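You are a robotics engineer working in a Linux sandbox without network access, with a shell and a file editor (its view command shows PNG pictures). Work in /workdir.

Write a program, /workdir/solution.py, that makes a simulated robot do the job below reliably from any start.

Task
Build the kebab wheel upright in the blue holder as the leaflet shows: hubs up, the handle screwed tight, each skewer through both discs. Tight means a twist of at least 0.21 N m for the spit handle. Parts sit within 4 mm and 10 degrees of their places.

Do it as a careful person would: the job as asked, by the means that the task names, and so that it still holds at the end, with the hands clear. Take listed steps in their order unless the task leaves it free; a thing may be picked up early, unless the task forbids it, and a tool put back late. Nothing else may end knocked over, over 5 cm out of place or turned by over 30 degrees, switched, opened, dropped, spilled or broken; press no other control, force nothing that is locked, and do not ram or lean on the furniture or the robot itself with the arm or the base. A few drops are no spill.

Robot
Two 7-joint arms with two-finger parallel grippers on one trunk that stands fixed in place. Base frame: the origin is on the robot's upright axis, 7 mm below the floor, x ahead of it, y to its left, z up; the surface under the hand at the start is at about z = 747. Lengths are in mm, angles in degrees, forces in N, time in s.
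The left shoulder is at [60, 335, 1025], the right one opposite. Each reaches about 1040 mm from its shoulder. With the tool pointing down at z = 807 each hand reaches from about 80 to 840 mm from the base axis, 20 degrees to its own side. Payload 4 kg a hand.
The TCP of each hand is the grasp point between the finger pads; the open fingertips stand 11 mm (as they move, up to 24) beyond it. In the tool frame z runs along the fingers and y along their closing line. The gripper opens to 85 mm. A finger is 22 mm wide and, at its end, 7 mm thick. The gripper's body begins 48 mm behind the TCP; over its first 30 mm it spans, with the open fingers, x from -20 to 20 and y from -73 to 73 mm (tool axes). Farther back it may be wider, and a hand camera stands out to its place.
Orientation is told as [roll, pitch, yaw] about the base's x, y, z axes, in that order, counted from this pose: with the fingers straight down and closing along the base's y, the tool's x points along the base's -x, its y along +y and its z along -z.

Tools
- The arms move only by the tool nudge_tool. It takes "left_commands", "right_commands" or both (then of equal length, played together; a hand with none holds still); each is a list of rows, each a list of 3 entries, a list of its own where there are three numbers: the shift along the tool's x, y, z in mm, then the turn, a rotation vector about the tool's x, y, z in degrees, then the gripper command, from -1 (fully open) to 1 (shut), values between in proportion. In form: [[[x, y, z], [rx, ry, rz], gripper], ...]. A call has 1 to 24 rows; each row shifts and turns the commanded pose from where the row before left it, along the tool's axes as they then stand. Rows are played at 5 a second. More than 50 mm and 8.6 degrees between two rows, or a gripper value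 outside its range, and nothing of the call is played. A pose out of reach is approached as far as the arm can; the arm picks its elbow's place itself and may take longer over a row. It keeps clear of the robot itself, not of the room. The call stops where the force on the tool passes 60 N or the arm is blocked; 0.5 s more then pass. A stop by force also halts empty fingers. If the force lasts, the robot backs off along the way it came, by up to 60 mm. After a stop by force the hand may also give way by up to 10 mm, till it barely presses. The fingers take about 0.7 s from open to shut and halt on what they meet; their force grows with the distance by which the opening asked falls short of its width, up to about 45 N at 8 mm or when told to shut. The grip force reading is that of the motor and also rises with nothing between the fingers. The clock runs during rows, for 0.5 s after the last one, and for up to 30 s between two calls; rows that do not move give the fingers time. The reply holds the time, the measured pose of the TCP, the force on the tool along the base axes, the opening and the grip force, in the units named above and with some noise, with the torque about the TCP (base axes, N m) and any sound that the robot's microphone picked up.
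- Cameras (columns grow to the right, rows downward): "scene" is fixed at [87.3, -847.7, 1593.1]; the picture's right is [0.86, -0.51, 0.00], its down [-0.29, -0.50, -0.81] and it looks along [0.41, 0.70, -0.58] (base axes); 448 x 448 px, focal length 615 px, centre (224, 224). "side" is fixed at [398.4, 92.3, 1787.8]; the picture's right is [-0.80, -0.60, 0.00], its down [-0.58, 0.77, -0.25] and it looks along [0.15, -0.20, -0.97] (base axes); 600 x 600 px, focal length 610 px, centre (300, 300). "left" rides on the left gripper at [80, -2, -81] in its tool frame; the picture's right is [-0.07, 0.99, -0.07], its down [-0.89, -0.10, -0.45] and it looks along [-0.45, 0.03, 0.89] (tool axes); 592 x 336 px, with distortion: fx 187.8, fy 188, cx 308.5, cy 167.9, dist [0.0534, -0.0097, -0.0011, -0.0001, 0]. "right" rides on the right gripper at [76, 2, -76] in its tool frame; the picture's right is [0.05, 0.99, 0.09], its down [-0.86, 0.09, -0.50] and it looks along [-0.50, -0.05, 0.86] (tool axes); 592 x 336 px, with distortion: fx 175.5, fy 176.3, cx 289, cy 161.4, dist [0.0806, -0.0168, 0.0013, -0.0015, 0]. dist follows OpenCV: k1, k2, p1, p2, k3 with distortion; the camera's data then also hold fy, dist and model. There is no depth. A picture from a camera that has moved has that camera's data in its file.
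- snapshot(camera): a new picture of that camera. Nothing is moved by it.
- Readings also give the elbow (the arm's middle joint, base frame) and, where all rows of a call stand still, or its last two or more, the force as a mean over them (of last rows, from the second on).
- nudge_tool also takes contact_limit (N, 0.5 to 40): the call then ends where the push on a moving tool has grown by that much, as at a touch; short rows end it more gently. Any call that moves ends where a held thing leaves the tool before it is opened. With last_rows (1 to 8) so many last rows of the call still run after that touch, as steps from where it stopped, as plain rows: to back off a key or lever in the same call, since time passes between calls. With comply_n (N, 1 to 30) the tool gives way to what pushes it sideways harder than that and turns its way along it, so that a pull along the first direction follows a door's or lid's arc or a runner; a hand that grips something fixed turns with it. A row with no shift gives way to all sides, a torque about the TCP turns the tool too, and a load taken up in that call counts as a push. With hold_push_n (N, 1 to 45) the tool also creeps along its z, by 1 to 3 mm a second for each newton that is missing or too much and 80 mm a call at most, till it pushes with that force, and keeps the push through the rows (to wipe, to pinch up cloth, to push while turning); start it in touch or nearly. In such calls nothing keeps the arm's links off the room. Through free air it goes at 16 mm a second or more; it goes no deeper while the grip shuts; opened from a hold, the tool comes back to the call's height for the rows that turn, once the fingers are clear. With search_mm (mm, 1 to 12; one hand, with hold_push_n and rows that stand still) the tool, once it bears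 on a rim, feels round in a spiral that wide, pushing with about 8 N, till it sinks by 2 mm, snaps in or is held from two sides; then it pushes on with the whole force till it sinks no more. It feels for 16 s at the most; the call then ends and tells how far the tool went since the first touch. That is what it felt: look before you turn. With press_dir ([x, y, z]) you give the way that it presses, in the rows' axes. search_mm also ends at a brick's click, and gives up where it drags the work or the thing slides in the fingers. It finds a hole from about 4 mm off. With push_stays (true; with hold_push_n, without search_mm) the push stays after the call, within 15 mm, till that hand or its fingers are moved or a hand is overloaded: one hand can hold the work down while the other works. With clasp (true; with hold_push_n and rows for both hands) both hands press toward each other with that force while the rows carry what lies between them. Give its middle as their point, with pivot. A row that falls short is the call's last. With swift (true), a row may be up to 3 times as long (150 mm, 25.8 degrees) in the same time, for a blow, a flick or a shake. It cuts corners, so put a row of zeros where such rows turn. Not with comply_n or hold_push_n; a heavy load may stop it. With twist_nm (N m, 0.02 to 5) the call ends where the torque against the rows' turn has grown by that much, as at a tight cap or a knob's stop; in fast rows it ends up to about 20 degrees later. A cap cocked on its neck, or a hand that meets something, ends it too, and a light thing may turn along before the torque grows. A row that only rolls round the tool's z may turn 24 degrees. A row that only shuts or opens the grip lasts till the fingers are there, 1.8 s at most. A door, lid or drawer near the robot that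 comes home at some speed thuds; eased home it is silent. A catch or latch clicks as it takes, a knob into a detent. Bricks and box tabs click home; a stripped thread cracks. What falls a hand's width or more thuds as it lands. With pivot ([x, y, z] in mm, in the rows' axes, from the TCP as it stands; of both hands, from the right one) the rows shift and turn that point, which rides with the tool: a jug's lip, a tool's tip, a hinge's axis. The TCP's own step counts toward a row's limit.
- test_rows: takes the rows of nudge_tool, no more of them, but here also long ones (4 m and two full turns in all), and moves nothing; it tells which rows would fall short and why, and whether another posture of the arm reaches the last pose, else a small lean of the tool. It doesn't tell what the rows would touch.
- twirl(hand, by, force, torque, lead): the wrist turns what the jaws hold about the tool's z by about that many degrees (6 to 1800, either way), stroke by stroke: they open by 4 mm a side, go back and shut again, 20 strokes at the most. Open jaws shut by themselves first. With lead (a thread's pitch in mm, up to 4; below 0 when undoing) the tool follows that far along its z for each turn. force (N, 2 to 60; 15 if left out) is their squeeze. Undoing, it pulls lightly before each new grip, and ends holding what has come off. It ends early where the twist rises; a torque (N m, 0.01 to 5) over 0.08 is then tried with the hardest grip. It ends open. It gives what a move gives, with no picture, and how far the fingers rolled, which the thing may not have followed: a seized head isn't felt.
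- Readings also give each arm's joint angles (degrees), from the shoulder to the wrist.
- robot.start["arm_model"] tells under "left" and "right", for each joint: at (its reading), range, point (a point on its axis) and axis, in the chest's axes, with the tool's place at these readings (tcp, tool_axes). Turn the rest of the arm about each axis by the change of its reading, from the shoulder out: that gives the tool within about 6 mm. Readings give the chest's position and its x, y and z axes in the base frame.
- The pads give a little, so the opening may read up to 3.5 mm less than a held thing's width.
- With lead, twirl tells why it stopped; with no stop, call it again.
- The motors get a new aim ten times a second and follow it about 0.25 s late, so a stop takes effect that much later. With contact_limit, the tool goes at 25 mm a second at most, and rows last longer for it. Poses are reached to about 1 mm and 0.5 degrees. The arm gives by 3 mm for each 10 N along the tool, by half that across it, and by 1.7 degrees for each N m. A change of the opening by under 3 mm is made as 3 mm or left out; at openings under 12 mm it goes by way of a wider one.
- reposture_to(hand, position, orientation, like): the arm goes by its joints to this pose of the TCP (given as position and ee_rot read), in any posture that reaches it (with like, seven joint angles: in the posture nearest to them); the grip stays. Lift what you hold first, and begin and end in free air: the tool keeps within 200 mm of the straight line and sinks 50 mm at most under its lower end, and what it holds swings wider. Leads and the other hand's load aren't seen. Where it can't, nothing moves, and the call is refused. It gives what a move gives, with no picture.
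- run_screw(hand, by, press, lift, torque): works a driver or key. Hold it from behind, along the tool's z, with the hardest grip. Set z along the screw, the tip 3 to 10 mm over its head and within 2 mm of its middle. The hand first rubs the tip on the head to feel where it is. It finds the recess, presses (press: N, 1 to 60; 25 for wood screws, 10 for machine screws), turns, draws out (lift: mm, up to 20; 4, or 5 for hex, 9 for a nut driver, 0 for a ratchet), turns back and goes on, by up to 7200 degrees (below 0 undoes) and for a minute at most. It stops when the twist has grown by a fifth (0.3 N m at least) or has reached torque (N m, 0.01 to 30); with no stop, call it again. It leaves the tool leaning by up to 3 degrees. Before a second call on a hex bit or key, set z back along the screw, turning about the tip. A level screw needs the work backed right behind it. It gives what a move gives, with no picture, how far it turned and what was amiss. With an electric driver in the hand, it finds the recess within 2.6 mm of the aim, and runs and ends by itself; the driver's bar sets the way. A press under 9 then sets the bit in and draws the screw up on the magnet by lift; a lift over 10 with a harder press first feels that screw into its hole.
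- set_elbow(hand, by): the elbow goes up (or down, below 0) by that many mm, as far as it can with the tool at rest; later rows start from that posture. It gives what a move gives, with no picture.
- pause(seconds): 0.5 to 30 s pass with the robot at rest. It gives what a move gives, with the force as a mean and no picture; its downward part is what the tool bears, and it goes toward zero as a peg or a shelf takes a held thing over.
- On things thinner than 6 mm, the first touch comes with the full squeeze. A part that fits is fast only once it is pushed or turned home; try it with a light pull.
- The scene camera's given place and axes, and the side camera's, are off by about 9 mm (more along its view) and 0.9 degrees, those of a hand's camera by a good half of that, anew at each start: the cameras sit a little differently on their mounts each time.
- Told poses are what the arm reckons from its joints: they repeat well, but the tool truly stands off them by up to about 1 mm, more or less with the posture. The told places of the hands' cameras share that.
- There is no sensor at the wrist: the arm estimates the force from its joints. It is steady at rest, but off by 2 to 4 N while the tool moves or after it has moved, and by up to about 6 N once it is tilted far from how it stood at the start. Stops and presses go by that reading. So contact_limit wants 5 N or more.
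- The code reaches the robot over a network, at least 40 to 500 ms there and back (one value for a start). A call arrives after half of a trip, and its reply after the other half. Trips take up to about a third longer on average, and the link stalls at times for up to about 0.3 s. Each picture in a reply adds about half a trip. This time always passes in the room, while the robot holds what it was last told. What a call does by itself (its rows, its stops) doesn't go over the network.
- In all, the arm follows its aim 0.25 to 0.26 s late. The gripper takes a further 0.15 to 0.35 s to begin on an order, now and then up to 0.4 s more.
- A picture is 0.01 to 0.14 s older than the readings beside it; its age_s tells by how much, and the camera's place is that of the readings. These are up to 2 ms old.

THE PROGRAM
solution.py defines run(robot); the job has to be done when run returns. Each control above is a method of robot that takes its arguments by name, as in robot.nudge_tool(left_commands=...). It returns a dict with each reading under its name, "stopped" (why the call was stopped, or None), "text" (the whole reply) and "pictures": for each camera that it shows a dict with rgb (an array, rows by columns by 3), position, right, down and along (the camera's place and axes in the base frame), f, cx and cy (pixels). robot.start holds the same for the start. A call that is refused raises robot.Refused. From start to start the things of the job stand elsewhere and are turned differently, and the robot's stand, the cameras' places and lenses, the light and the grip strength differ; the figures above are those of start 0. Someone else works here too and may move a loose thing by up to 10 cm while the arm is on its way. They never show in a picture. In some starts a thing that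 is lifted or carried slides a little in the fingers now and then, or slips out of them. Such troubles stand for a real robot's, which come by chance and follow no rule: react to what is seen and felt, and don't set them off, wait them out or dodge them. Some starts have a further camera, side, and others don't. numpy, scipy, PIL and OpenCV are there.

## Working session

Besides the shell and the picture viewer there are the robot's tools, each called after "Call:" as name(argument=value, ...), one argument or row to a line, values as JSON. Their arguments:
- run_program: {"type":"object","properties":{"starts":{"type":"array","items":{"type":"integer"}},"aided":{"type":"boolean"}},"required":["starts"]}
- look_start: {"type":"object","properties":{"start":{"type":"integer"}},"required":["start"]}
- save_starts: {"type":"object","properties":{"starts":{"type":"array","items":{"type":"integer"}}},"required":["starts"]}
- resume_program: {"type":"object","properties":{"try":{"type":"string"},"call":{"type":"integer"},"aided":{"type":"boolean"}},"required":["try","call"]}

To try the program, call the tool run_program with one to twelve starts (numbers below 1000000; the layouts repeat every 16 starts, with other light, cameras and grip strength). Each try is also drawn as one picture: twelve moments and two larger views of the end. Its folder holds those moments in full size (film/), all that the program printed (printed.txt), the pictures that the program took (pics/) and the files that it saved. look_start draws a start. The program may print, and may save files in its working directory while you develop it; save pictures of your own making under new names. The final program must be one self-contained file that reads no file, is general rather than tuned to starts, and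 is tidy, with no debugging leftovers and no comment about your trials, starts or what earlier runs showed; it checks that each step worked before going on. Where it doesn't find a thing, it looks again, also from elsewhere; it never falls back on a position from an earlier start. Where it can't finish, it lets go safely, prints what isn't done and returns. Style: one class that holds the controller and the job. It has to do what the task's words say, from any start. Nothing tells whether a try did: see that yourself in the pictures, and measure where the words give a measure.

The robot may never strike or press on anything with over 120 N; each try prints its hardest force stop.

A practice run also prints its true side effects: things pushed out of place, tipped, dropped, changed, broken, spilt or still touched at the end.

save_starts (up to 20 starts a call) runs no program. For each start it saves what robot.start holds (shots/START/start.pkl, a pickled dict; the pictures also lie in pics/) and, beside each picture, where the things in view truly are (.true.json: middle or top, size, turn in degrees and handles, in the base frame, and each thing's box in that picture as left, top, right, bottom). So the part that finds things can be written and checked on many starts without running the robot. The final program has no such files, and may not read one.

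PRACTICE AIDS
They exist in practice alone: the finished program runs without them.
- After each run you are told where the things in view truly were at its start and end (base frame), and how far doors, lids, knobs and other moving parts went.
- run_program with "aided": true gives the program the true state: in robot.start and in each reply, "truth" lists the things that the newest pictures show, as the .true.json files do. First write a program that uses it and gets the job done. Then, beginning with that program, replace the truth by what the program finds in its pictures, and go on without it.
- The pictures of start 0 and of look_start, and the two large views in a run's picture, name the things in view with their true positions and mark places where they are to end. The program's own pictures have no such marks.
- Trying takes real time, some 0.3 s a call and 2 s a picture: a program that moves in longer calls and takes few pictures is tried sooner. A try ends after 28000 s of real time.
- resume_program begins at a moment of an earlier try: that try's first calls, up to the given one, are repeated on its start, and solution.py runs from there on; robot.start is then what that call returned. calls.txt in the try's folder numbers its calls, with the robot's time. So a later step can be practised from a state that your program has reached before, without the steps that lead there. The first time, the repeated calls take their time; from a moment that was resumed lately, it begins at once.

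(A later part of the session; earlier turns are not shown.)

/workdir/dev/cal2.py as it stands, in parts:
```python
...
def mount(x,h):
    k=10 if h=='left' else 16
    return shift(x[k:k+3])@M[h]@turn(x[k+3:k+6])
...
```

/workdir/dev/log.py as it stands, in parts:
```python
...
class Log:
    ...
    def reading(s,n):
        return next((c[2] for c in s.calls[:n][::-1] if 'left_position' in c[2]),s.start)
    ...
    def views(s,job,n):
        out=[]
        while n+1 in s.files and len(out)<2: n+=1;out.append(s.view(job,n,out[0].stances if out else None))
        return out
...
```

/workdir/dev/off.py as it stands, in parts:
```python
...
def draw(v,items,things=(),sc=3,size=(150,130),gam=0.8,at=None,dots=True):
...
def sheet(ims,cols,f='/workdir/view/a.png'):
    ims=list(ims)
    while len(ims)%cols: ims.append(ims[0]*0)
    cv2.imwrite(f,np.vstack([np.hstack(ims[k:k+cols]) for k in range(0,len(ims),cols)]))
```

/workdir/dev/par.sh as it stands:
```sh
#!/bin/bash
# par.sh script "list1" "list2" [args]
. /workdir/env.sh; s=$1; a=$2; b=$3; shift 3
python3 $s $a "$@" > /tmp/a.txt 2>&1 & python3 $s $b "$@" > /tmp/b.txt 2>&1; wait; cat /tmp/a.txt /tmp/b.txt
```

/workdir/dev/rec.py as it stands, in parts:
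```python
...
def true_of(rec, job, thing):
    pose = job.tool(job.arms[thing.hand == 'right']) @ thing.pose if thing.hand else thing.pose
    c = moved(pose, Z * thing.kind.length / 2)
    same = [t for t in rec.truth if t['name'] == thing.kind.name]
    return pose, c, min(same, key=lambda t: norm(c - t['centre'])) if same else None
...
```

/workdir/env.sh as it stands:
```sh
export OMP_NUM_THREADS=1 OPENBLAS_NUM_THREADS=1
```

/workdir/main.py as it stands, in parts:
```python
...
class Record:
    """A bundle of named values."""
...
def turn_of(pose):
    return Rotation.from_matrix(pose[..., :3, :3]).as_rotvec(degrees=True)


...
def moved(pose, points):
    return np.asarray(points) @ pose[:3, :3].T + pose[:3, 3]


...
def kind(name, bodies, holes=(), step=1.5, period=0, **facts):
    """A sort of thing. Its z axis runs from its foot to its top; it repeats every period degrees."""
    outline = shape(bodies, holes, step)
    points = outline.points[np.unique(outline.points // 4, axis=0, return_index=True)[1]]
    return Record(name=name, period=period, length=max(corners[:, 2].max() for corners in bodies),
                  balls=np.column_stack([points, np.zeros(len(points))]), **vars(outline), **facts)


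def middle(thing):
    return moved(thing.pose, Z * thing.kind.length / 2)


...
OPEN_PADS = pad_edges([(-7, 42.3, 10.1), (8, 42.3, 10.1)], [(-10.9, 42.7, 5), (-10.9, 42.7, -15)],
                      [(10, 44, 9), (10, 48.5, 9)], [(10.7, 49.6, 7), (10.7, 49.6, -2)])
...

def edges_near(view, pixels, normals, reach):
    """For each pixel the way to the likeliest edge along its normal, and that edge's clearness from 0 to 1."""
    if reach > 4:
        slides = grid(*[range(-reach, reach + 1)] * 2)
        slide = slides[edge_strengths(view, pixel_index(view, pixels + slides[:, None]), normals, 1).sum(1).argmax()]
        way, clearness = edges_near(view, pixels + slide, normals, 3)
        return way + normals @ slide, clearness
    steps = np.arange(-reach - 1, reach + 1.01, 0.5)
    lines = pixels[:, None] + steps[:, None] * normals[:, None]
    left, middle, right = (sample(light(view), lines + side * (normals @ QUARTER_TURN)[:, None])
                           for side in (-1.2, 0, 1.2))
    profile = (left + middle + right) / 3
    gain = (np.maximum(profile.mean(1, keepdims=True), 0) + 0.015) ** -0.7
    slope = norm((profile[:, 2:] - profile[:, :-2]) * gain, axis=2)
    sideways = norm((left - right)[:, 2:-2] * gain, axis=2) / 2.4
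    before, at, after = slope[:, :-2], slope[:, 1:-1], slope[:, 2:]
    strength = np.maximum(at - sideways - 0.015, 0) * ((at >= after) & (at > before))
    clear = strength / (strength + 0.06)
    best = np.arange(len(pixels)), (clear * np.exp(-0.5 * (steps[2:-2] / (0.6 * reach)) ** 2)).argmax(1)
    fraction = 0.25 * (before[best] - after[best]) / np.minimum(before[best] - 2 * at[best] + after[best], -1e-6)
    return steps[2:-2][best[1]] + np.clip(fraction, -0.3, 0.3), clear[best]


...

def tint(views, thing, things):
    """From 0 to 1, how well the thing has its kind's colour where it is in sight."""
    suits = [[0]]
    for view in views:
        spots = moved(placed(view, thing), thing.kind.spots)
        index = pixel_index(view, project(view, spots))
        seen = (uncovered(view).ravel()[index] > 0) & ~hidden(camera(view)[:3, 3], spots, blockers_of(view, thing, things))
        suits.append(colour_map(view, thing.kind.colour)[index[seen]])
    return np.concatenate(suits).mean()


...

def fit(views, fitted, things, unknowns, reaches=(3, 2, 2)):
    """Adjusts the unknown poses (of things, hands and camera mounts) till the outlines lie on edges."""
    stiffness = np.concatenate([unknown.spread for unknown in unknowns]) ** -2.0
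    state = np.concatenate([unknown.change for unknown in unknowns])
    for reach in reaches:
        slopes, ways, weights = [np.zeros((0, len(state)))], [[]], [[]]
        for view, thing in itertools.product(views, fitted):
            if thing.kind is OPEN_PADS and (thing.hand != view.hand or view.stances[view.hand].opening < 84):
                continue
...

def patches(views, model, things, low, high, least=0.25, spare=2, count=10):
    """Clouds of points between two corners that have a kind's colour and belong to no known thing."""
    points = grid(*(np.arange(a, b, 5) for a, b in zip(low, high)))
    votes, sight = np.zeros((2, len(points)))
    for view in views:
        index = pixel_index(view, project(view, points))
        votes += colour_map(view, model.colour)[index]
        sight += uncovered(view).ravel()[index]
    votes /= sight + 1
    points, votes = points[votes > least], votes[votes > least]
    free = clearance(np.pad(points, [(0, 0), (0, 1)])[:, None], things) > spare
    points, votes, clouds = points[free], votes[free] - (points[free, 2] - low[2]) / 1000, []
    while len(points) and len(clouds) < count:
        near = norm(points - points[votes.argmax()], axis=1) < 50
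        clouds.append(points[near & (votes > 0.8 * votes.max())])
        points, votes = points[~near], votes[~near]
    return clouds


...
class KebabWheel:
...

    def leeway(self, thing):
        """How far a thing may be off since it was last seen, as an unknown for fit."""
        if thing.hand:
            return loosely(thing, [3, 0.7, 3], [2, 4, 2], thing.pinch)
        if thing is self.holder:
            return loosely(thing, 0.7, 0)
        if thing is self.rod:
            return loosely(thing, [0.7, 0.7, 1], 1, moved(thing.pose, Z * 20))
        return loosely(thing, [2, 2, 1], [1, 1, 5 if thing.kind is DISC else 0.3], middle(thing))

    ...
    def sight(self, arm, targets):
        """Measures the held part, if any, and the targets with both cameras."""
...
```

```bash
cd /workdir && sed -n '38,92p;150,200p' runs/016_start4/diag.txt | grep -v '! nudge.*force on' | grep -v ' sight $' | sed 's/  */ /g' | cut -c1-150
```

```text
 73 212 TROUBLE in put the skewer disc slipped out of the fingers
 73 212 TROUBLE in install the skewer disc slipped out of the fingers
 76 221 > refind skewer disc
 96 264 weigh 
 0.68 disc [-176. 70.9 9.9] tilt 0.7 yaw -15.3 ERR [ 0.5 -0.5 0.5] ttilt 0 tyaw -15 
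 0.20 disc [-2. -2.4 14.9] tilt 3.2 yaw -27.7 ERR [174.6 -73.8 5.5] ttilt 0 tyaw -15 
 0.05 disc [-1.2 0.8 72.4] tilt 3.3 yaw -2.7 ERR [175.3 -70.5 63. ] ttilt 0 tyaw -15
 96 264 > confirm skewer disc
 97 297 watch left [-211. 132. 99.] az -129 tilt 18 cam -132 w 85.0 F [0.1, 0.7, 2.2]
 101 308 watch left [-168. 100. 123.] az 29 tilt 41 cam 21 w 85.0 F [-0.8, 0.7, 0.6]
 104 315 weigh 
 0.58 disc [-176.3 71.3 8.5] tilt 0.2 yaw -15.4 ERR [ 0.2 -0.1 -0.8] ttilt 0 tyaw -15
 104 315 > install skewer disc
 107 325 approach 5.51 left [-150. 107. 71.] az 53 tilt 40 cam 53 w 38.1 F [-0.1, -0.7, -0.6] phi 40
 108 325 measure 0.52 disc [-176.4 71.3 8.4] tilt 0.2 yaw -15.3 ERR [ 0.1 -0. -0.9] ttilt 0 tyaw -15
 113 334 take 25.3 27.6
 113 334 > put
 115 342 watch right [-117. -54. 327.] az -149 tilt 34 cam 134 w 85.0 F [-1.3, -2.0, 0.3]
 115 342 > insert
 0.52 disc* [ -0.1 1.5 257.2] tilt 0.6 yaw -2.4 ERR [ 0.5 0.2 -0.1] ttilt 1 tyaw -2 
 0.37 rod [ -0.4 0.4 116. ] tilt 0.3 yaw 0.4 ERR [0.1 0.1 0.6] ttilt 0 tyaw 1
 0.50 disc* [ -0.3 0.9 237.7] tilt 0.6 yaw 0.5 ERR [ 0.3 0.5 -0.6] ttilt 0 tyaw 1 
 0.35 rod [ 0.1 1.9 116.7] tilt 1.3 yaw 0.7 ERR [0.7 1.5 1.4] ttilt 0 tyaw 1
 0.51 disc* [ 1. 4.9 239.9] tilt 1.5 yaw 0.5 ERR [ 0.5 0.5 -0.5] ttilt 1 tyaw 1 
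 0.36 rod [ 0. 2.2 116.8] tilt 1.5 yaw 1.0 ERR [0.6 1.9 1.5] ttilt 0 tyaw 1
 0.51 disc* [ 0.8 4.1 230.6] tilt 2.8 yaw 0.4 ERR [ 0.3 -0.2 0.3] ttilt 3 tyaw 1 
 0.35 rod [ 0. 2.3 116.8] tilt 1.6 yaw 1.1 ERR [0.6 1.9 1.5] ttilt 0 tyaw 1
 131 359 lower 152.33 left [ 4. 14. 251.] az 71 tilt 42 cam 72 w 25.3 F [-1.3, -0.4, 0.0]
 0.51 disc* [ 1.1 4.9 239.6] tilt 2.2 yaw 0.3 ERR [0.7 0.5 0.3] ttilt 2 tyaw 1 
 0.35 rod [ 0.3 2.2 116.9] tilt 1.6 yaw 1.3 ERR [0.9 1.9 1.5] ttilt 0 tyaw 1
 0.52 disc* [ 1.1 4.6 230.9] tilt 12.0 yaw -1.5 ERR [-0.3 0.2 -0.4] ttilt 12 tyaw -1 
 0.35 rod [ 0.1 2.5 116.4] tilt 1.5 yaw 1.3 ERR [0.7 2.1 1.1] ttilt 0 tyaw 1
 140 370 lower 153.17 left [ 4. 14. 251.] az 72 tilt 41 cam 73 w 25.3 F [-0.1, -2.6, -0.8]
 0.53 disc* [ 1.4 5.3 238.7] tilt 11.9 yaw -1.5 ERR [-0.1 -0.1 0.4] ttilt 12 tyaw -1 
 0.37 rod [ 0. 2.1 116.4] tilt 1.4 yaw 1.2 ERR [0.6 1.7 1. ] ttilt 0 tyaw 1
 0.50 disc* [ 0.7 5.1 238. ] tilt 1.2 yaw 7.2 ERR [ 0.2 -0.3 -0.4] ttilt 1 tyaw 8 
 0.39 rod [ -0. 1.7 116.6] tilt 1.3 yaw 0.8 ERR [0.5 1.4 1.3] ttilt 0 tyaw 1
 0.50 disc* [ 0.5 4.2 230.7] tilt 2.9 yaw 6.4 ERR [ 0.1 -0.1 0.4] ttilt 3 tyaw 7 
 0.37 rod [ -0.2 1.6 116.6] tilt 1.4 yaw 0.7 ERR [0.4 1.2 1.3] ttilt 0 tyaw 1
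 151 384 lower 152.59 left [ 2. 11. 252.] az 80 tilt 31 cam 80 w 25.3 F [0.6, -0.6, -0.2]
 0.50 disc* [ 0.9 4.6 239.5] tilt 2.5 yaw 6.5 ERR [0.4 0.2 0.1] ttilt 2 tyaw 7 
 0.37 rod [ -0.4 1.8 116.3] tilt 1.4 yaw 0.8 ERR [0.1 1.5 1. ] ttilt 0 tyaw 1
 0.50 disc* [ 1.7 7.1 238. ] tilt 3.5 yaw 24.0 ERR [ 0.3 0.7 -0.4] ttilt 3 tyaw 24 
 0.44 rod [ -1. 1.3 115.6] tilt 1.3 yaw 0.0 ERR [-0.4 1. 0.3] ttilt 0 tyaw 1
 0.54 disc* [ -2. 2.7 236.2] tilt 1.8 yaw -24.6 ERR [ 0.5 0.4 -0.1] ttilt 2 tyaw -24 
 0.36 rod [ 0.4 1. 115.6] tilt 1.3 yaw -0.0 ERR [1. 0.7 0.3] ttilt 0 tyaw 1
 0.55 disc* [ 2. 0.6 239. ] tilt 1.2 yaw -24.2 ERR [ 0.5 0.2 -0.3] ttilt 1 tyaw -24 
 0.38 rod [ 0.3 1.1 115.7] tilt 1.4 yaw -0.1 ERR [0.8 0.8 0.3] ttilt 0 tyaw 1
 0.56 disc* [ 1.2 -0.3 209.3] tilt 1.7 yaw -24.5 ERR [-0.3 -0.7 -0. ] ttilt 1 tyaw -24 
 0.35 rod [ 1.5 1.1 116.1] tilt 1.8 yaw -0.3 ERR [1.1 0.8 0.8] ttilt 1 tyaw 1
 233 494 lower 131.6 left [ 4. 3. 231.] az 51 tilt 26 cam 50 w 25.3 F [-1.3, -1.3, 0.3]
 0.50 disc* [ 0.9 0. 211. ] tilt 1.5 yaw -23.8 ERR [-0.6 -0.3 -0.3] ttilt 2 tyaw -23 
 0.35 rod [ 1.1 1.8 116.6] tilt 1.7 yaw -0.4 ERR [1.6 1.4 1.3] ttilt 0 tyaw 1
 236 497 lower 132.81 left [ 4. 4. 230.] az 50 tilt 26 cam 50 w 25.3 F [-0.7, -0.5, -0.1]
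 0.54 disc* [ 2. -0.1 209.5] tilt 2.6 yaw -23.3 ERR [ 0.5 -0.4 0.2] ttilt 2 tyaw -23 
 0.35 rod [ 2. 1.5 116.5] tilt 2.1 yaw -0.6 ERR [1.5 1.1 1.2] ttilt 1 tyaw 1
 239 501 lower 131.37 left [ 5. 4. 228.] az 51 tilt 26 cam 50 w 25.3 F [-0.4, -1.4, 0.8]
 240 504 TROUBLE in insert the skewer disc doesn't go into its place
 240 504 TROUBLE in put the skewer disc doesn't go into its place
 240 504 TROUBLE in install the skewer disc doesn't go into its place
 241 508 > put
 242 511 ! nudge_tool ['heard: thud', 'stopped in row 14 (left hand): the held thing left the tool']
 242 511 TROUBLE in put the skewer disc slipped out of the fingers
 245 520 > refind skewer disc
 265 563 weigh 
 0.67 disc [-177.4 72.8 9.8] tilt 0.8 yaw -19.0 ERR [ 0.1 -0.6 0.4] ttilt 0 tyaw -19 
 0.31 disc [-346.2 14.8 80. ] tilt 157.1 yaw 23.1 ERR [-168.7 -58.6 70.7] ttilt 0 tyaw -19 
 0.04 disc [-1. 1. 72.5] tilt 3.7 yaw -3.4 ERR [176.5 -72.4 63.1] ttilt 0 tyaw -19
 265 563 > confirm skewer disc
 266 596 watch left [-216. 109. 104.] az -129 tilt 8 cam -143 w 84.8 F [0.4, -1.7, 1.9]
 270 608 watch left [-169. 102. 123.] az 29 tilt 40 cam 21 w 84.8 F [0.1, -0.4, 0.3]
 273 614 weigh 
 0.56 disc [-177.6 73.4 8.4] tilt 0.3 yaw -18.9 ERR [-0. 0.1 -1. ] ttilt 0 tyaw -19
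 273 614 > install skewer disc
 276 627 approach 6.24 right [-178. 29. 71.] az -90 tilt 39 cam -91 w 38.1 F [0.1, -1.3, -0.5] phi 40
 277 627 measure 0.47 disc [-177.5 73.7 8.7] tilt 0.3 yaw -19.0 ERR [ 0.1 0.3 -0.6] ttilt 0 tyaw -19
 282 636 take 25.3 27.9
 282 636 > put
 285 652 watch left [ 77. 103. 231.] az 74 tilt 57 cam -42 w 84.8 F [0.5, -1.4, -2.1]
 285 652 > insert
 0.55 disc* [ 0. 1.9 258. ] tilt 2.9 yaw 1.4 ERR [-0.4 0.5 0.6] ttilt 3 tyaw 2 
 0.43 rod [ -1.2 0.4 116.3] tilt 0.3 yaw -0.2 ERR [-0.7 0. 1. ] ttilt 0 tyaw 1
```

```bash
cd /workdir && . ./env.sh && python3 - <<'E'
exec(open('/workdir/dev/log.py').read())
L=Log('016_start4');S=sorted(L.states);print([n for n in S if 110<n<135])
ims=[]
for n,m in ((115,115),(119,123)):
    job=L.job(m);j0=L.job(n)
    for v in L.views(job,n):
        for d in (0,1): ims.append(draw(v,[job.rod],job.things,sc=4.5,size=(80,130),at=moved(job.rod.pose,Z*150),dots=d))
sheet(ims,4)
E
```

```text
[113, 115, 119, 123, 129, 132]
```

View /workdir/view/a.png

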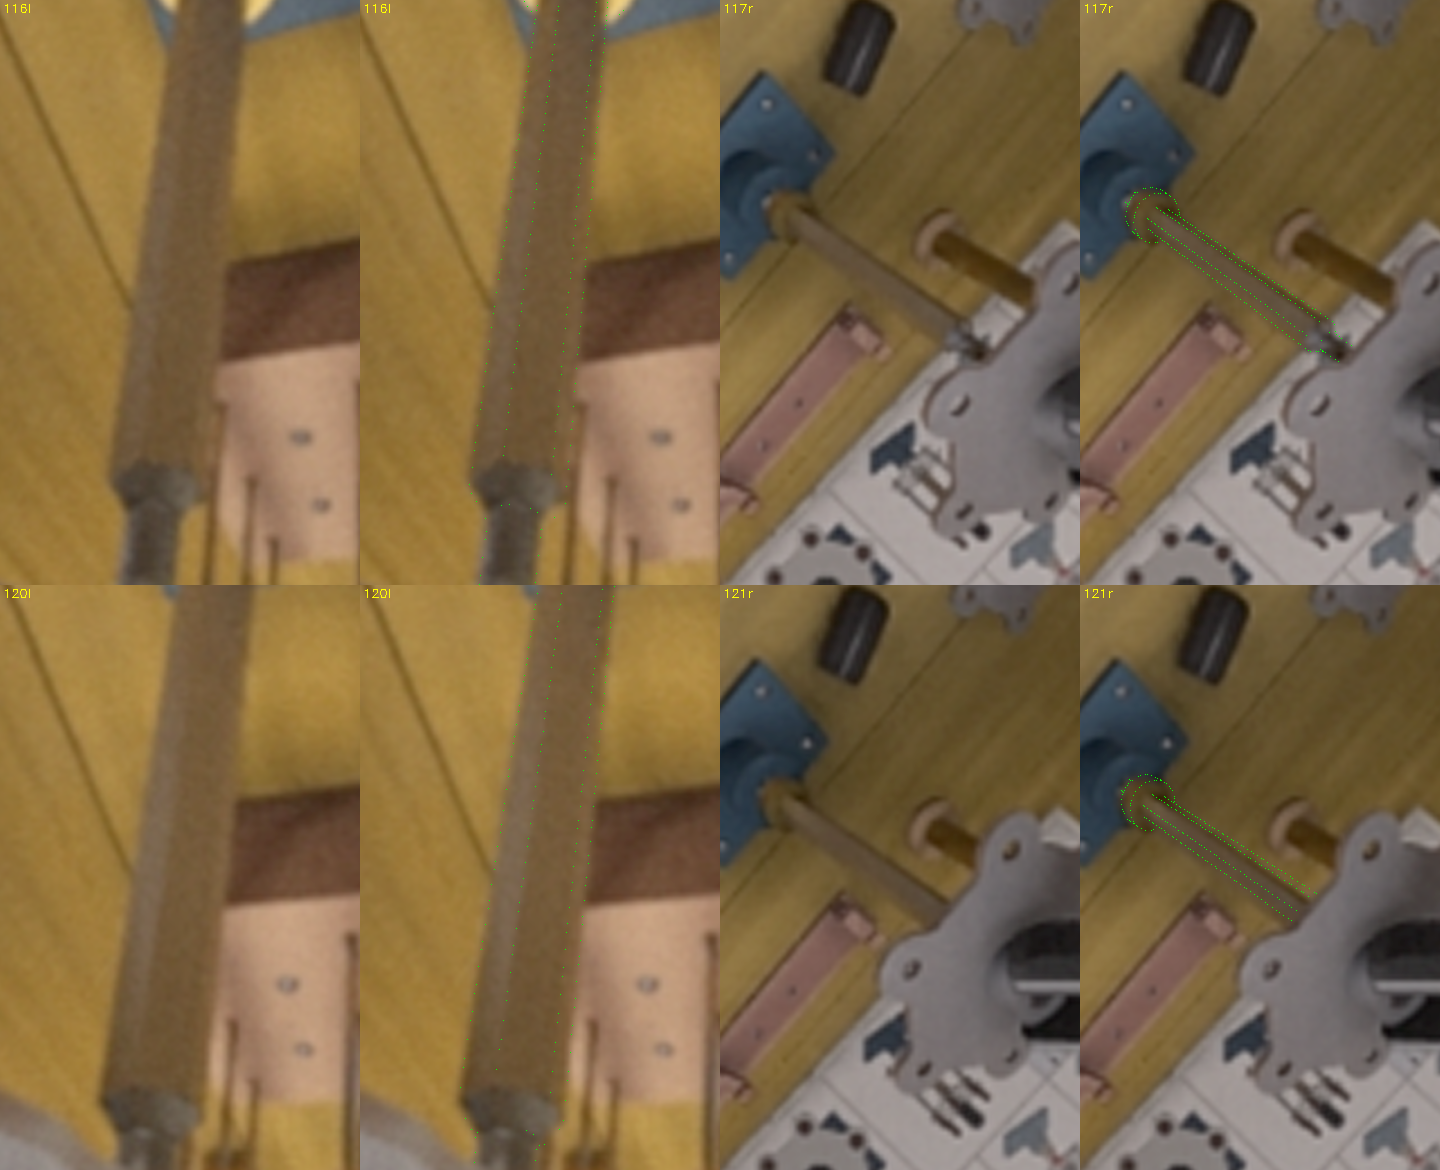

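```bash
cd /workdir && . ./env.sh && cat > dev/t9.py <<'E'
"""replays the sightings of logged insertions: t9.py runs kinds [variant...]"""
exec(open('/workdir/dev/log.py').read())
import inspect,textwrap
def variant(name):
    src=open('/workdir/main.py').read()
    for a,b in VAR[name]:
        assert src.count(a)==1,a;src=src.replace(a,b)
    for start,end in (('def edges_near','def tint'),('def fit(','def patches')):
        exec(src[src.index(start):src.index(end)],vars(main))
    a=src.index('    def leeway');ns={};exec(textwrap.dedent(src[a:src.index('    # ---',a)]),vars(main),ns)
    for k,f in ns.items(): setattr(KebabWheel,k,f)
exec(open('/workdir/dev/variants.py').read())
for run in sys.argv[1].split(','):
    L=Log(run);lines=[l.split() for l in open(L.dir+'/diag.txt')];sights=[int(w[0])-2 for w in lines if len(w)==3 and w[2]=='sight']
    starts=[int(w[0]) for w in lines if w[2:4]==['>','insert']]
    for n,nxt in zip(starts,starts[1:]+[9999]):
        out='';cache={}
        for name in sys.argv[3:]:
            variant(name);job=L.job(n);arm=next(a for a in job.arms if a.load);part=arm.load;place=part.haunts[1];E=[]
            if not place.targets or part.kind.name.split()[-1] not in sys.argv[2]: break
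            for m in [m for m in sights if n<=m<nxt][:5]:
                if not any(a.load for a in L.job(m).arms): break
                job.reading=L.reading(m);V=L.views(job,m);job.look=lambda *a:V
                for v in V: v.maps=cache.setdefault(v.n,{})
                job.sight(arm,place.targets);rec=Record(truth=[t for v in V for t in v.truth or []]);e=[]
                for t in (part,place.base):
                    _,c,tr=true_of(rec,job,t);e.append((c-tr['centre'])[:2] if tr else np.zeros(2))
                E.append(norm(e[0]-e[1]))
            out+=f' | {name} '+' '.join('%.1f'%x for x in E)
        if out: print(run[4:],n,part.kind.name.split()[-1],out)
E
cat > dev/variants.py <<'E'
W=('''            slopes.append(rows)
            ways.append(way)
''','''            noise = np.maximum(norm(pull, axis=1) / %s, 1)
            slopes.append(rows / noise[:, None])
            ways.append(way / noise)
''')
VAR={'base':[],'w12':[(W[0],W[1]%1.2)],'w08':[(W[0],W[1]%0.8)]}
E
time dev/par.sh dev/t9.py 016_start4,016_start0,016_start1 016_start2,016_start8,016_start10 rod,disc,sleeve,handle base w12 w08
```

```text
start4 45 rod  | base 0.6 0.7 | w12 0.6 0.7 | w08 0.4 0.6
start4 115 disc  | base 0.4 1.1 1.4 2.2 1.3 | w12 0.4 0.8 1.2 2.0 1.2 | w08 0.6 0.4 0.5 0.8 0.5
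start4 285 disc  | base 0.5 0.6 | w12 0.6 0.6 | w08 0.7 0.5
start4 311 sleeve  | base 0.4 0.6 | w12 0.4 0.6 | w08 0.5 0.5
start4 341 disc  | base 0.3 0.7 | w12 0.3 0.7 | w08 0.3 0.7
start4 369 handle  | base 0.4 0.6 | w12 0.4 0.6 | w08 0.4 0.6
start0 124 rod  | base 4.4 0.7 1.1 | w12 0.3 0.6 1.0 | w08 0.2 0.4 0.8
start0 157 disc  | base 0.6 0.8 | w12 0.7 0.8 | w08 0.7 0.8
start0 185 sleeve  | base 1.3 1.3 | w12 1.3 1.3 | w08 1.3 1.3
start0 216 disc  | base 1.6 1.2 | w12 1.6 1.2 | w08 1.6 1.2
start0 242 handle  | base 0.9 0.7 | w12 0.9 0.7 | w08 0.9 0.6
start1 218 rod  | base 1.6 2.2 | w12 1.6 2.1 | w08 1.6 2.0
start1 247 disc  | base 1.0 0.8 | w12 1.0 0.8 | w08 1.0 0.8
start1 276 sleeve  | base 0.8 1.3 | w12 0.8 1.4 | w08 0.8 1.3
start1 305 disc  | base 0.6 1.2 | w12 0.6 1.2 | w08 0.6 1.3
start1 334 handle  | base 0.5 0.4 | w12 0.5 0.4 | w08 0.4 0.4
start2 42 rod  | base 1.4 1.5 | w12 1.2 1.6 | w08 1.2 1.6
start2 70 disc  | base 0.7 0.5 0.2 | w12 0.6 0.5 0.1 | w08 0.6 0.5 0.1
start2 99 sleeve  | base 0.4 0.1 0.5 | w12 0.5 0.2 0.5 | w08 0.5 0.2 0.5
start2 132 disc  | base 0.6 0.1 | w12 0.6 0.1 | w08 0.6 0.1
start2 164 handle  | base 0.7 0.4 0.4 | w12 0.8 0.4 0.4 | w08 0.7 0.4 0.5
start8 81 rod  | base 0.9 1.0 | w12 0.7 0.8 | w08 0.6 0.7
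start8 108 disc  | base 0.1 0.6 | w12 0.0 0.6 | w08 0.0 0.6
start8 136 sleeve  | base 1.0 0.6 | w12 1.0 0.6 | w08 1.0 0.6
start8 165 disc  | base 0.3 0.5 | w12 0.3 0.5 | w08 0.2 0.5
start8 192 handle  | base 0.6 1.4 | w12 0.7 1.5 | w08 0.7 1.5
start10 42 rod  | base 0.7 0.5 | w12 0.7 0.6 | w08 0.6 0.6
start10 113 disc  | base 0.7 0.7 | w12 0.7 0.6 | w08 0.7 0.7
start10 140 sleeve  | base 0.6 0.3 | w12 0.7 0.3 | w08 0.7 0.3
start10 204 disc  | base 0.3 1.3 | w12 0.3 1.3 | w08 0.3 1.3
start10 231 handle  | base 0.8 0.3 | w12 0.8 0.3 | w08 0.9 0.3
real	2m16.979s
user	4m20.062s
sys	0m1.103s
```

```bash
cd /workdir && . ./env.sh && echo "VAR['w05']=[(W[0],W[1]%0.5)]" >> dev/variants.py; dev/par.sh dev/t9.py 016_start4,016_start0,016_start1 016_start2,016_start8,016_start10 rod,disc,sleeve,handle,skewer base w08 w05 > /tmp/t9.txt; python3 - <<'E'
import numpy as np,collections
D=collections.defaultdict(list)
for l in open('/tmp/t9.txt'):
    p=l.split('|')
    for q in p[1:]:
        w=q.split();D[p[0].split()[2],w[0]]+=map(float,w[1:])
for k,v in D.items(): print(k,len(v),'rms %.2f max %.1f'%(np.sqrt(np.mean(np.square(v))),max(v)))
E
```

```text
('rod', 'base') 13 rms 1.67 max 4.4
('rod', 'w08') 13 rms 1.02 max 2.0
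('rod', 'w05') 13 rms 0.95 max 1.9
('disc', 'base') 30 rms 0.90 max 2.2
('disc', 'w08') 30 rms 0.73 max 1.6
('disc', 'w05') 30 rms 0.79 max 1.6
('sleeve', 'base') 13 rms 0.81 max 1.3
('sleeve', 'w08') 13 rms 0.82 max 1.3
('sleeve', 'w05') 13 rms 0.81 max 1.3
('handle', 'base') 13 rms 0.68 max 1.4
('handle', 'w08') 13 rms 0.71 max 1.5
('handle', 'w05') 13 rms 0.77 max 1.5
('skewer', 'base') 91 rms 4.88 max 24.6
('skewer', 'w08') 91 rms 4.21 max 22.9
('skewer', 'w05') 91 rms 3.44 max 18.6
```

```bash
cd /workdir && sed -n '8,110p' runs/016_start1/diag.txt | grep -v '! nudge.*force on' | grep -v ' sight $' | sed 's/  */ /g; s/ F \[.*\]//' | cut -c1-130
```

```text
 24 60 > find_bore
 26 98 watch left [-84. 53. 128.] az 57 tilt 45 cam 79 w 85.0
 27 98 measure 0.53 handle [-69.7 21.5 13.2] tilt 90.0 yaw -17.1 ERR [-0.2 0.7 0.3] ttilt 90 tyaw -17
 31 115 watch right [-144. -7. 100.] az -80 tilt 21 cam -85 w 85.0
 32 115 measure 0.11 handle [-69.7 22.1 13.3] tilt 90.0 yaw -16.9 ERR [-0.2 1.3 0.4] ttilt 90 tyaw -17
 32 115 TROUBLE in find_bore the spit handle is no longer where it was
 34 124 > refind spit handle
 54 169 weigh 
 0.54 handle [-70.2 21.6 13.1] tilt 89.8 yaw -17.7 ERR [-0.7 0.7 0.1] ttilt 90 tyaw -17 
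 0.54 handle [-70. 22.1 13.1] tilt 88.2 yaw -17.9 ERR [-0.5 1.3 0.2] ttilt 90 tyaw -17 
 0.17 handle [-120.1 79.1 170.8] tilt 157.2 yaw 9.1 ERR [-50.6 58.3 157.9] ttilt 90 tyaw -17
 54 169 > confirm spit handle
 55 202 watch left [-158. 60. 108.] az -132 tilt 27 cam -106 w 85.0
 59 215 watch left [-90. 31. 127.] az 57 tilt 45 cam 79 w 85.0
 62 223 weigh 
 0.47 handle [-69.7 21.2 13. ] tilt 90.4 yaw -17.0 ERR [-0.2 0.4 0.1] ttilt 90 tyaw -17 
 0.44 handle [-69.6 21.7 13.1] tilt 87.0 yaw -16.2 ERR [-0.1 0.9 0.2] ttilt 90 tyaw -17
 62 223 > find_bore
 64 233 watch right [-146. -6. 102.] az -79 tilt 21 cam -85 w 85.0
 65 233 measure 0.1 handle [-69.6 22. 12.9] tilt 89.6 yaw -16.3 ERR [-0.1 1.2 -0. ] ttilt 90 tyaw -17
 65 233 TROUBLE in find_bore the spit handle is no longer where it was
 67 242 > refind spit handle
 87 287 weigh 
 0.54 handle [-70.1 21.6 13. ] tilt 89.5 yaw -17.6 ERR [-0.6 0.7 0.1] ttilt 90 tyaw -17 
 0.53 handle [-70. 22.1 13. ] tilt 88.1 yaw -20.0 ERR [-0.5 1.2 0.1] ttilt 90 tyaw -17 
 0.24 handle [-93.4 80. 187.9] tilt 151.4 yaw 12.0 ERR [-23.9 59.1 175. ] ttilt 90 tyaw -17
 87 287 > confirm spit handle
 88 320 watch left [-108. 98. 99.] az -129 tilt 18 cam -132 w 85.0
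 91 329 watch left [-46. -55. 124.] az 24 tilt 39 cam 13 w 85.0
 93 335 weigh 
 0.57 handle [-70. 21.3 11.9] tilt 89.8 yaw -17.2 ERR [-0.5 0.5 -1. ] ttilt 90 tyaw -17 
 0.51 handle [-69.9 21.7 12. ] tilt 88.1 yaw -17.4 ERR [-0.4 0.9 -0.9] ttilt 90 tyaw -17
 93 335 > find_bore
 94 341 watch left [-127. -11. 99.] az -86 tilt 6 cam -98 w 85.0
 95 341 measure 0.37 handle [-69.6 21.4 12.3] tilt 90.2 yaw -17.4 ERR [-0.1 0.5 -0.7] ttilt 90 tyaw -17
 98 354 watch left [-65. 83. 137.] az 55 tilt 38 cam 66 w 85.0
 99 354 measure 0.41 handle [-69.6 21.2 12.3] tilt 89.8 yaw -17.3 ERR [-0.1 0.3 -0.6] ttilt 90 tyaw -17
 101 362 > fit_rod
 101 362 > shift_aside spit handle
 101 362 approach
 101 362 approach
 101 362 approach
 103 372 approach 8.11 left [-35. 10. 76.] az -16 tilt 30 cam 163 w 56.2 phi 90
 104 372 measure 0.64 handle [-69.7 21.2 12.2] tilt 89.8 yaw -17.4 ERR [-0.2 0.4 -0.7] ttilt 90 tyaw -17
 109 382 take 45.1 29.3
 109 382 > put
 111 390 TROUBLE in watch the right hand has no free way
 111 390 TROUBLE in put the right hand has no free way
 111 390 TROUBLE in shift_aside the right hand has no free way
 111 390 TROUBLE in fit_rod the right hand has no free way
 111 390 > put
 112 392 TROUBLE in watch the right hand has no free way
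 112 392 TROUBLE in put the right hand has no free way
 112 392 > put
 114 401 TROUBLE in watch the right hand has no free way
 114 401 TROUBLE in put the right hand has no free way
 114 401 > put
 118 420 watch right [ -37. -202. 219.] az -117 tilt 38 cam -138 w 85.0
 118 420 > insert
 0.63 handle* [-136.5 -4.5 37.6] tilt 90.1 yaw 0.7 ERR [-2. 0.7 -1.3] ttilt 90 tyaw -0
 0.55 handle* [-135.7 -5.5 19.3] tilt 89.8 yaw -0.1 ERR [-3.2 0.6 -2.6] ttilt 90 tyaw -1
 128 432 lower -3.31 left [-134. -6. 31.] az 178 tilt 5 cam -1 w 45.1
 0.04 handle [-132.7 -5. 13.5] tilt 90.0 yaw -0.2 ERR [36.8 0.1 0.6] ttilt 90 tyaw -0
 132 436 TROUBLE in put the spit handle is not seen in its place
 136 455 > refind spit handle
 156 500 weigh 
 0.54 handle [-170. -5.6 12.9] tilt 88.4 yaw -2.0 ERR [-0.5 -0.5 -0.1] ttilt 90 tyaw -0 
 0.53 handle [-170.1 -6.4 12.8] tilt 91.8 yaw -2.1 ERR [-0.6 -1.3 -0.1] ttilt 90 tyaw -0 
 0.25 handle [-295.4 -65.1 73.3] tilt 42.1 yaw 1.6 ERR [-125.9 -60. 60.3] ttilt 90 tyaw -0
 156 500 > confirm spit handle
 157 534 watch left [-108. 31. 99.] az -42 tilt 27 cam -41 w 85.0
 160 543 watch left [-178. 60. 105.] az -135 tilt 13 cam 171 w 85.0
 162 547 weigh 
 0.55 handle [-169.9 -5.7 12.9] tilt 88.9 yaw -1.1 ERR [-0.4 -0.6 0. ] ttilt 90 tyaw -0 
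 0.50 handle [-170. -5.9 12.8] tilt 90.4 yaw -0.4 ERR [-0.5 -0.7 -0.1] ttilt 90 tyaw -0
 162 547 > find_bore
 164 559 watch left [-100. 95. 110.] az 109 tilt 13 cam 164 w 85.0
 165 559 measure 0.39 handle [-169.8 -5.9 13.1] tilt 91.1 yaw -0.8 ERR [-0.3 -0.8 0.2] ttilt 90 tyaw -0
 169 578 watch right [-158. -19. 119.] az -98 tilt 40 cam -94 w 85.0
 170 578 measure 0.13 handle [-169.9 -5.7 13. ] tilt 88.9 yaw -0.7 ERR [-0.4 -0.6 0. ] ttilt 90 tyaw -0
 170 578 TROUBLE in find_bore the spit handle is no longer where it was
 172 588 > refind spit handle
 192 632 weigh 
 0.56 handle [-170. -5.5 13. ] tilt 90.1 yaw -0.4 ERR [-0.5 -0.3 0. ] ttilt 90 tyaw -0 
 0.53 handle [-170. -6.5 12.7] tilt 92.9 yaw -3.1 ERR [-0.6 -1.3 -0.2] ttilt 90 tyaw -0 
 0.26 handle [-348.1 84.6 23.9] tilt 36.5 yaw -12.8 ERR [-178.6 89.8 11. ] ttilt 90 tyaw -0
 192 632 > confirm spit handle
 193 666 watch left [-120. 33. 117.] az -64 tilt 24 cam -64 w 85.0
 196 675 watch left [-169. -46. 101.] az -152 tilt 32 cam -167 w 85.0
 198 680 weigh 
 0.52 handle [-169.7 -5.6 12.9] tilt 90.1 yaw -0.5 ERR [-0.2 -0.5 0. ] ttilt 90 tyaw -0 
 0.46 handle [-169.6 -6.1 12.6] tilt 89.3 yaw -0.8 ERR [-0.1 -0.9 -0.3] ttilt 90 tyaw -0
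 198 680 > find_bore
 200 690 watch left [-174. 46. 128.] az 69 tilt 32 cam 107 w 85.0
 201 690 measure 0.49 handle [-169.6 -6.2 12.9] tilt 89.9 yaw -0.5 ERR [-0.2 -1.1 0. ] ttilt 90 tyaw -0
 204 704 watch right [-135. -161. 96.] az -148 tilt 5 cam -143 w 85.0
 205 704 measure 0.42 handle [-169.8 -5.6 13. ] tilt 90.1 yaw -0.7 ERR [-0.3 -0.5 0.1] ttilt 90 tyaw -0
 206 709 > fit_rod
 206 709 > install spit rod
```

```bash
cd /workdir && . ./env.sh && grep skewer /tmp/t9.txt | awk '{m=0;for(i=4;i<=NF;i++) if($i+0>m) m=$i+0; if(m>2) print}'; python3 - <<'E'
exec(open('/workdir/dev/log.py').read())
L=Log('016_start1');ims=[]
for n in (31,169,204):
    job=L.job(n)
    for v in L.views(job,n):
        pads=[Record(kind=OPEN_PADS,pose=np.eye(4),hand=v.hand)]
        ims.append(np.hstack([draw(v,job.things+pads,job.things,sc=1.5,size=None),draw(v,[job.handle],job.things,sc=4.5,size=(112,112),at=middle(job.handle))]))
sheet(ims,1)
for a in job.arms: print(a.name,(inv(a.told_mount)@a.mount.pose)[:3,3],turn_of(inv(a.told_mount)@a.mount.pose))
E
```

```text
start4 570 skewer  | base 0.7 0.7 20.4 | w08 0.7 0.7 1.3 | w05 0.8 0.6 1.3
start8 602 skewer  | base 0.8 1.6 24.2 24.6 22.4 | w08 1.0 1.5 22.3 22.9 22.3 | w05 1.1 1.4 18.6 18.2 18.4
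start10 512 skewer  | base 1.1 1.2 | w08 6.1 1.3 | w05 1.2 1.3
left [3.07 0.79 5.81] [-0.55 -0.46 -0.1 ]
right [4.82 0.86 5.03] [-0.66 -0.15  0.54]
```

View /workdir/view/a.png

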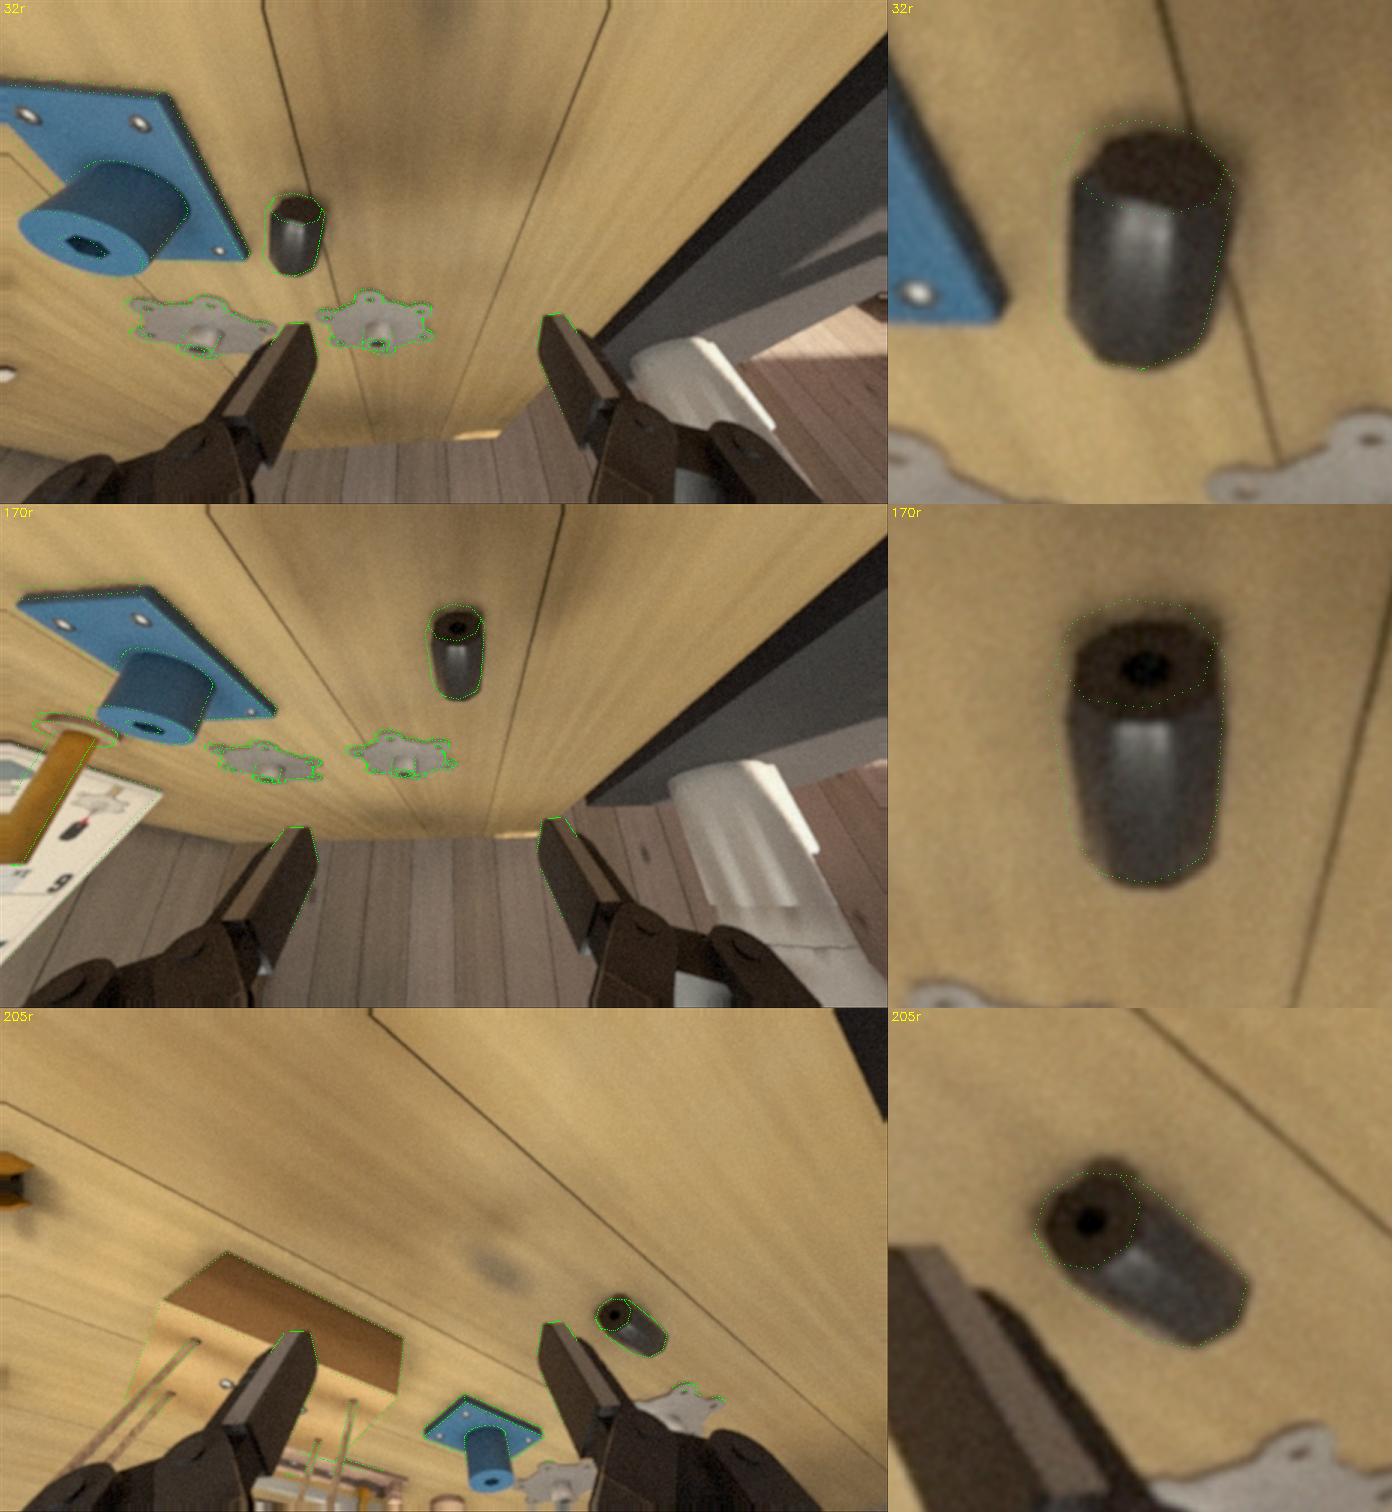

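```bash
cd /workdir && cat > dev/dg.sh <<'E'
#!/bin/bash
# dg.sh run from to : compact diag lines between calls
awk -v a=$2 -v b=$3 '{ if ($1 ~ /^[0-9]+$/) n=$1; if (n>=a && n<=b) print }' /workdir/runs/$1/diag.txt | grep -v '! nudge.*force on the tool changed' | sed 's/  */ /g; s/ F \[.*\]//' | awk '/ sight $/{printf "%s",$1;next} {print}' | cut -c1-${4:-140}
E
chmod +x dev/dg.sh; dev/dg.sh 016_start4 570 600 | grep -v ' disc '; echo; dev/dg.sh 016_start8 600 650 | grep -v ' disc '
```

```text
 570 1311 watch left [-149. 45. 255.] az 175 tilt 39 cam -104 w 84.8
 570 1311 > insert
572 0.67 skewer* [ 37.1 -26.6 298.3] tilt 0.4 yaw -0.4 ERR [-0.4 0.1 -0. ] ttilt 1 tyaw -0 
575 0.68 skewer* [ 37.1 -27. 281.1] tilt 0.5 yaw 0.4 ERR [-0.4 0.6 -0.2] ttilt 1 tyaw -0 
581 0.58 skewer* [ 37.2 -5.7 139.1] tilt 0.3 yaw -0.2 ERR [-1.2 19.9 0.7] ttilt 1 tyaw -0 
 581 1328 lower 0.08 right [ 38. -36. 222.] az -90 tilt 36 cam -90 w 12.5
 0.59 skewer [ 37.2 -26.2 138.3] tilt 0.4 yaw -0.2 ERR [-0.3 -0.5 0. ] ttilt 0 tyaw -0
 589 1348 > fit_skewer
 589 1348 > install kebab skewer
 591 1359 approach 4.0 right [ -69. -225. 226.] az 150 tilt 24 cam 149 w 24.3 phi 25
 592 1359 measure 0.66 skewer [ -45. -240. 90.8] tilt 1.1 yaw -0.3 ERR [-0.4 -0.4 0.5] ttilt 1 tyaw -0
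 596 1368 take 12.8 28.0
 596 1368 > put
 599 1384 watch left [ 23. 144. 210.] az 85 tilt 59 cam -175 w 85.0
 599 1384 > insert

 602 1238 watch right [-68. -91. 178.] az -87 tilt 54 cam 20 w 85.0
 602 1238 > insert
604 0.61 skewer* [-38.9 24. 299.3] tilt 0.1 yaw 0.5 ERR [-0.1 0.7 -0.5] ttilt 0 tyaw -0 
608 0.55 skewer* [-41.6 24.1 283.8] tilt 0.4 yaw 0.2 ERR [-0.9 -0.2 1. ] ttilt 0 tyaw -0 
614 0.58 skewer* [-15.1 31.3 137.4] tilt 27.2 yaw 0.0 ERR [-16.3 -16. -1.4] ttilt 1 tyaw -0 
 614 1257 lower 6.98 left [-49. 23. 224.] az -166 tilt 26 cam -165 w 12.5
617 0.59 skewer* [-15.7 30.7 137.3] tilt 26.5 yaw 0.3 ERR [-16.9 -16.6 -1.4] ttilt 1 tyaw -0 
 617 1261 lower 6.76 left [-49. 23. 224.] az -166 tilt 26 cam -165 w 12.5
620 0.60 skewer* [-15.7 30.5 137.6] tilt 26.4 yaw 0.3 ERR [-16. -15.8 -1.2] ttilt 1 tyaw -0 
 620 1266 lower 6.92 left [-49. 23. 224.] az -166 tilt 25 cam -165 w 12.5
624 0.56 skewer* [-30.3 27.9 280.1] tilt 19.4 yaw 0.2 ERR [11.5 3.6 7.3] ttilt 0 tyaw -0 
628 0.64 skewer* [-48.7 21.7 277.4] tilt 12.5 yaw 0.1 ERR [ 0.1 0.3 -0.4] ttilt 12 tyaw -0 
632 0.57 skewer* [-43.1 19.7 282.1] tilt 1.7 yaw 0.2 ERR [-0.3 0.3 0.4] ttilt 2 tyaw -0 
638 0.56 skewer* [-39.3 21.8 138.4] tilt 1.0 yaw 0.3 ERR [ 0.4 0.5 -0.3] ttilt 1 tyaw -0 
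 638 1303 lower -0.24 left [-45. 20. 225.] az -166 tilt 20 cam -168 w 12.5
 0.57 skewer [-39.6 22.9 139.5] tilt 0.7 yaw 0.3 ERR [ 0.2 0.6 -0.3] ttilt 0 tyaw -0
 645 1322 > fit_skewer
 645 1322 > install kebab skewer
 647 1330 approach 3.81 right [ -17. -184. 227.] az 164 tilt 25 cam 166 w 25.0 phi 25
 648 1330 measure 0.41 skewer [ 10.2 -192.5 91.9] tilt 0.6 yaw 0.1 ERR [-0.1 1.1 0.1] ttilt 1 tyaw -0
```

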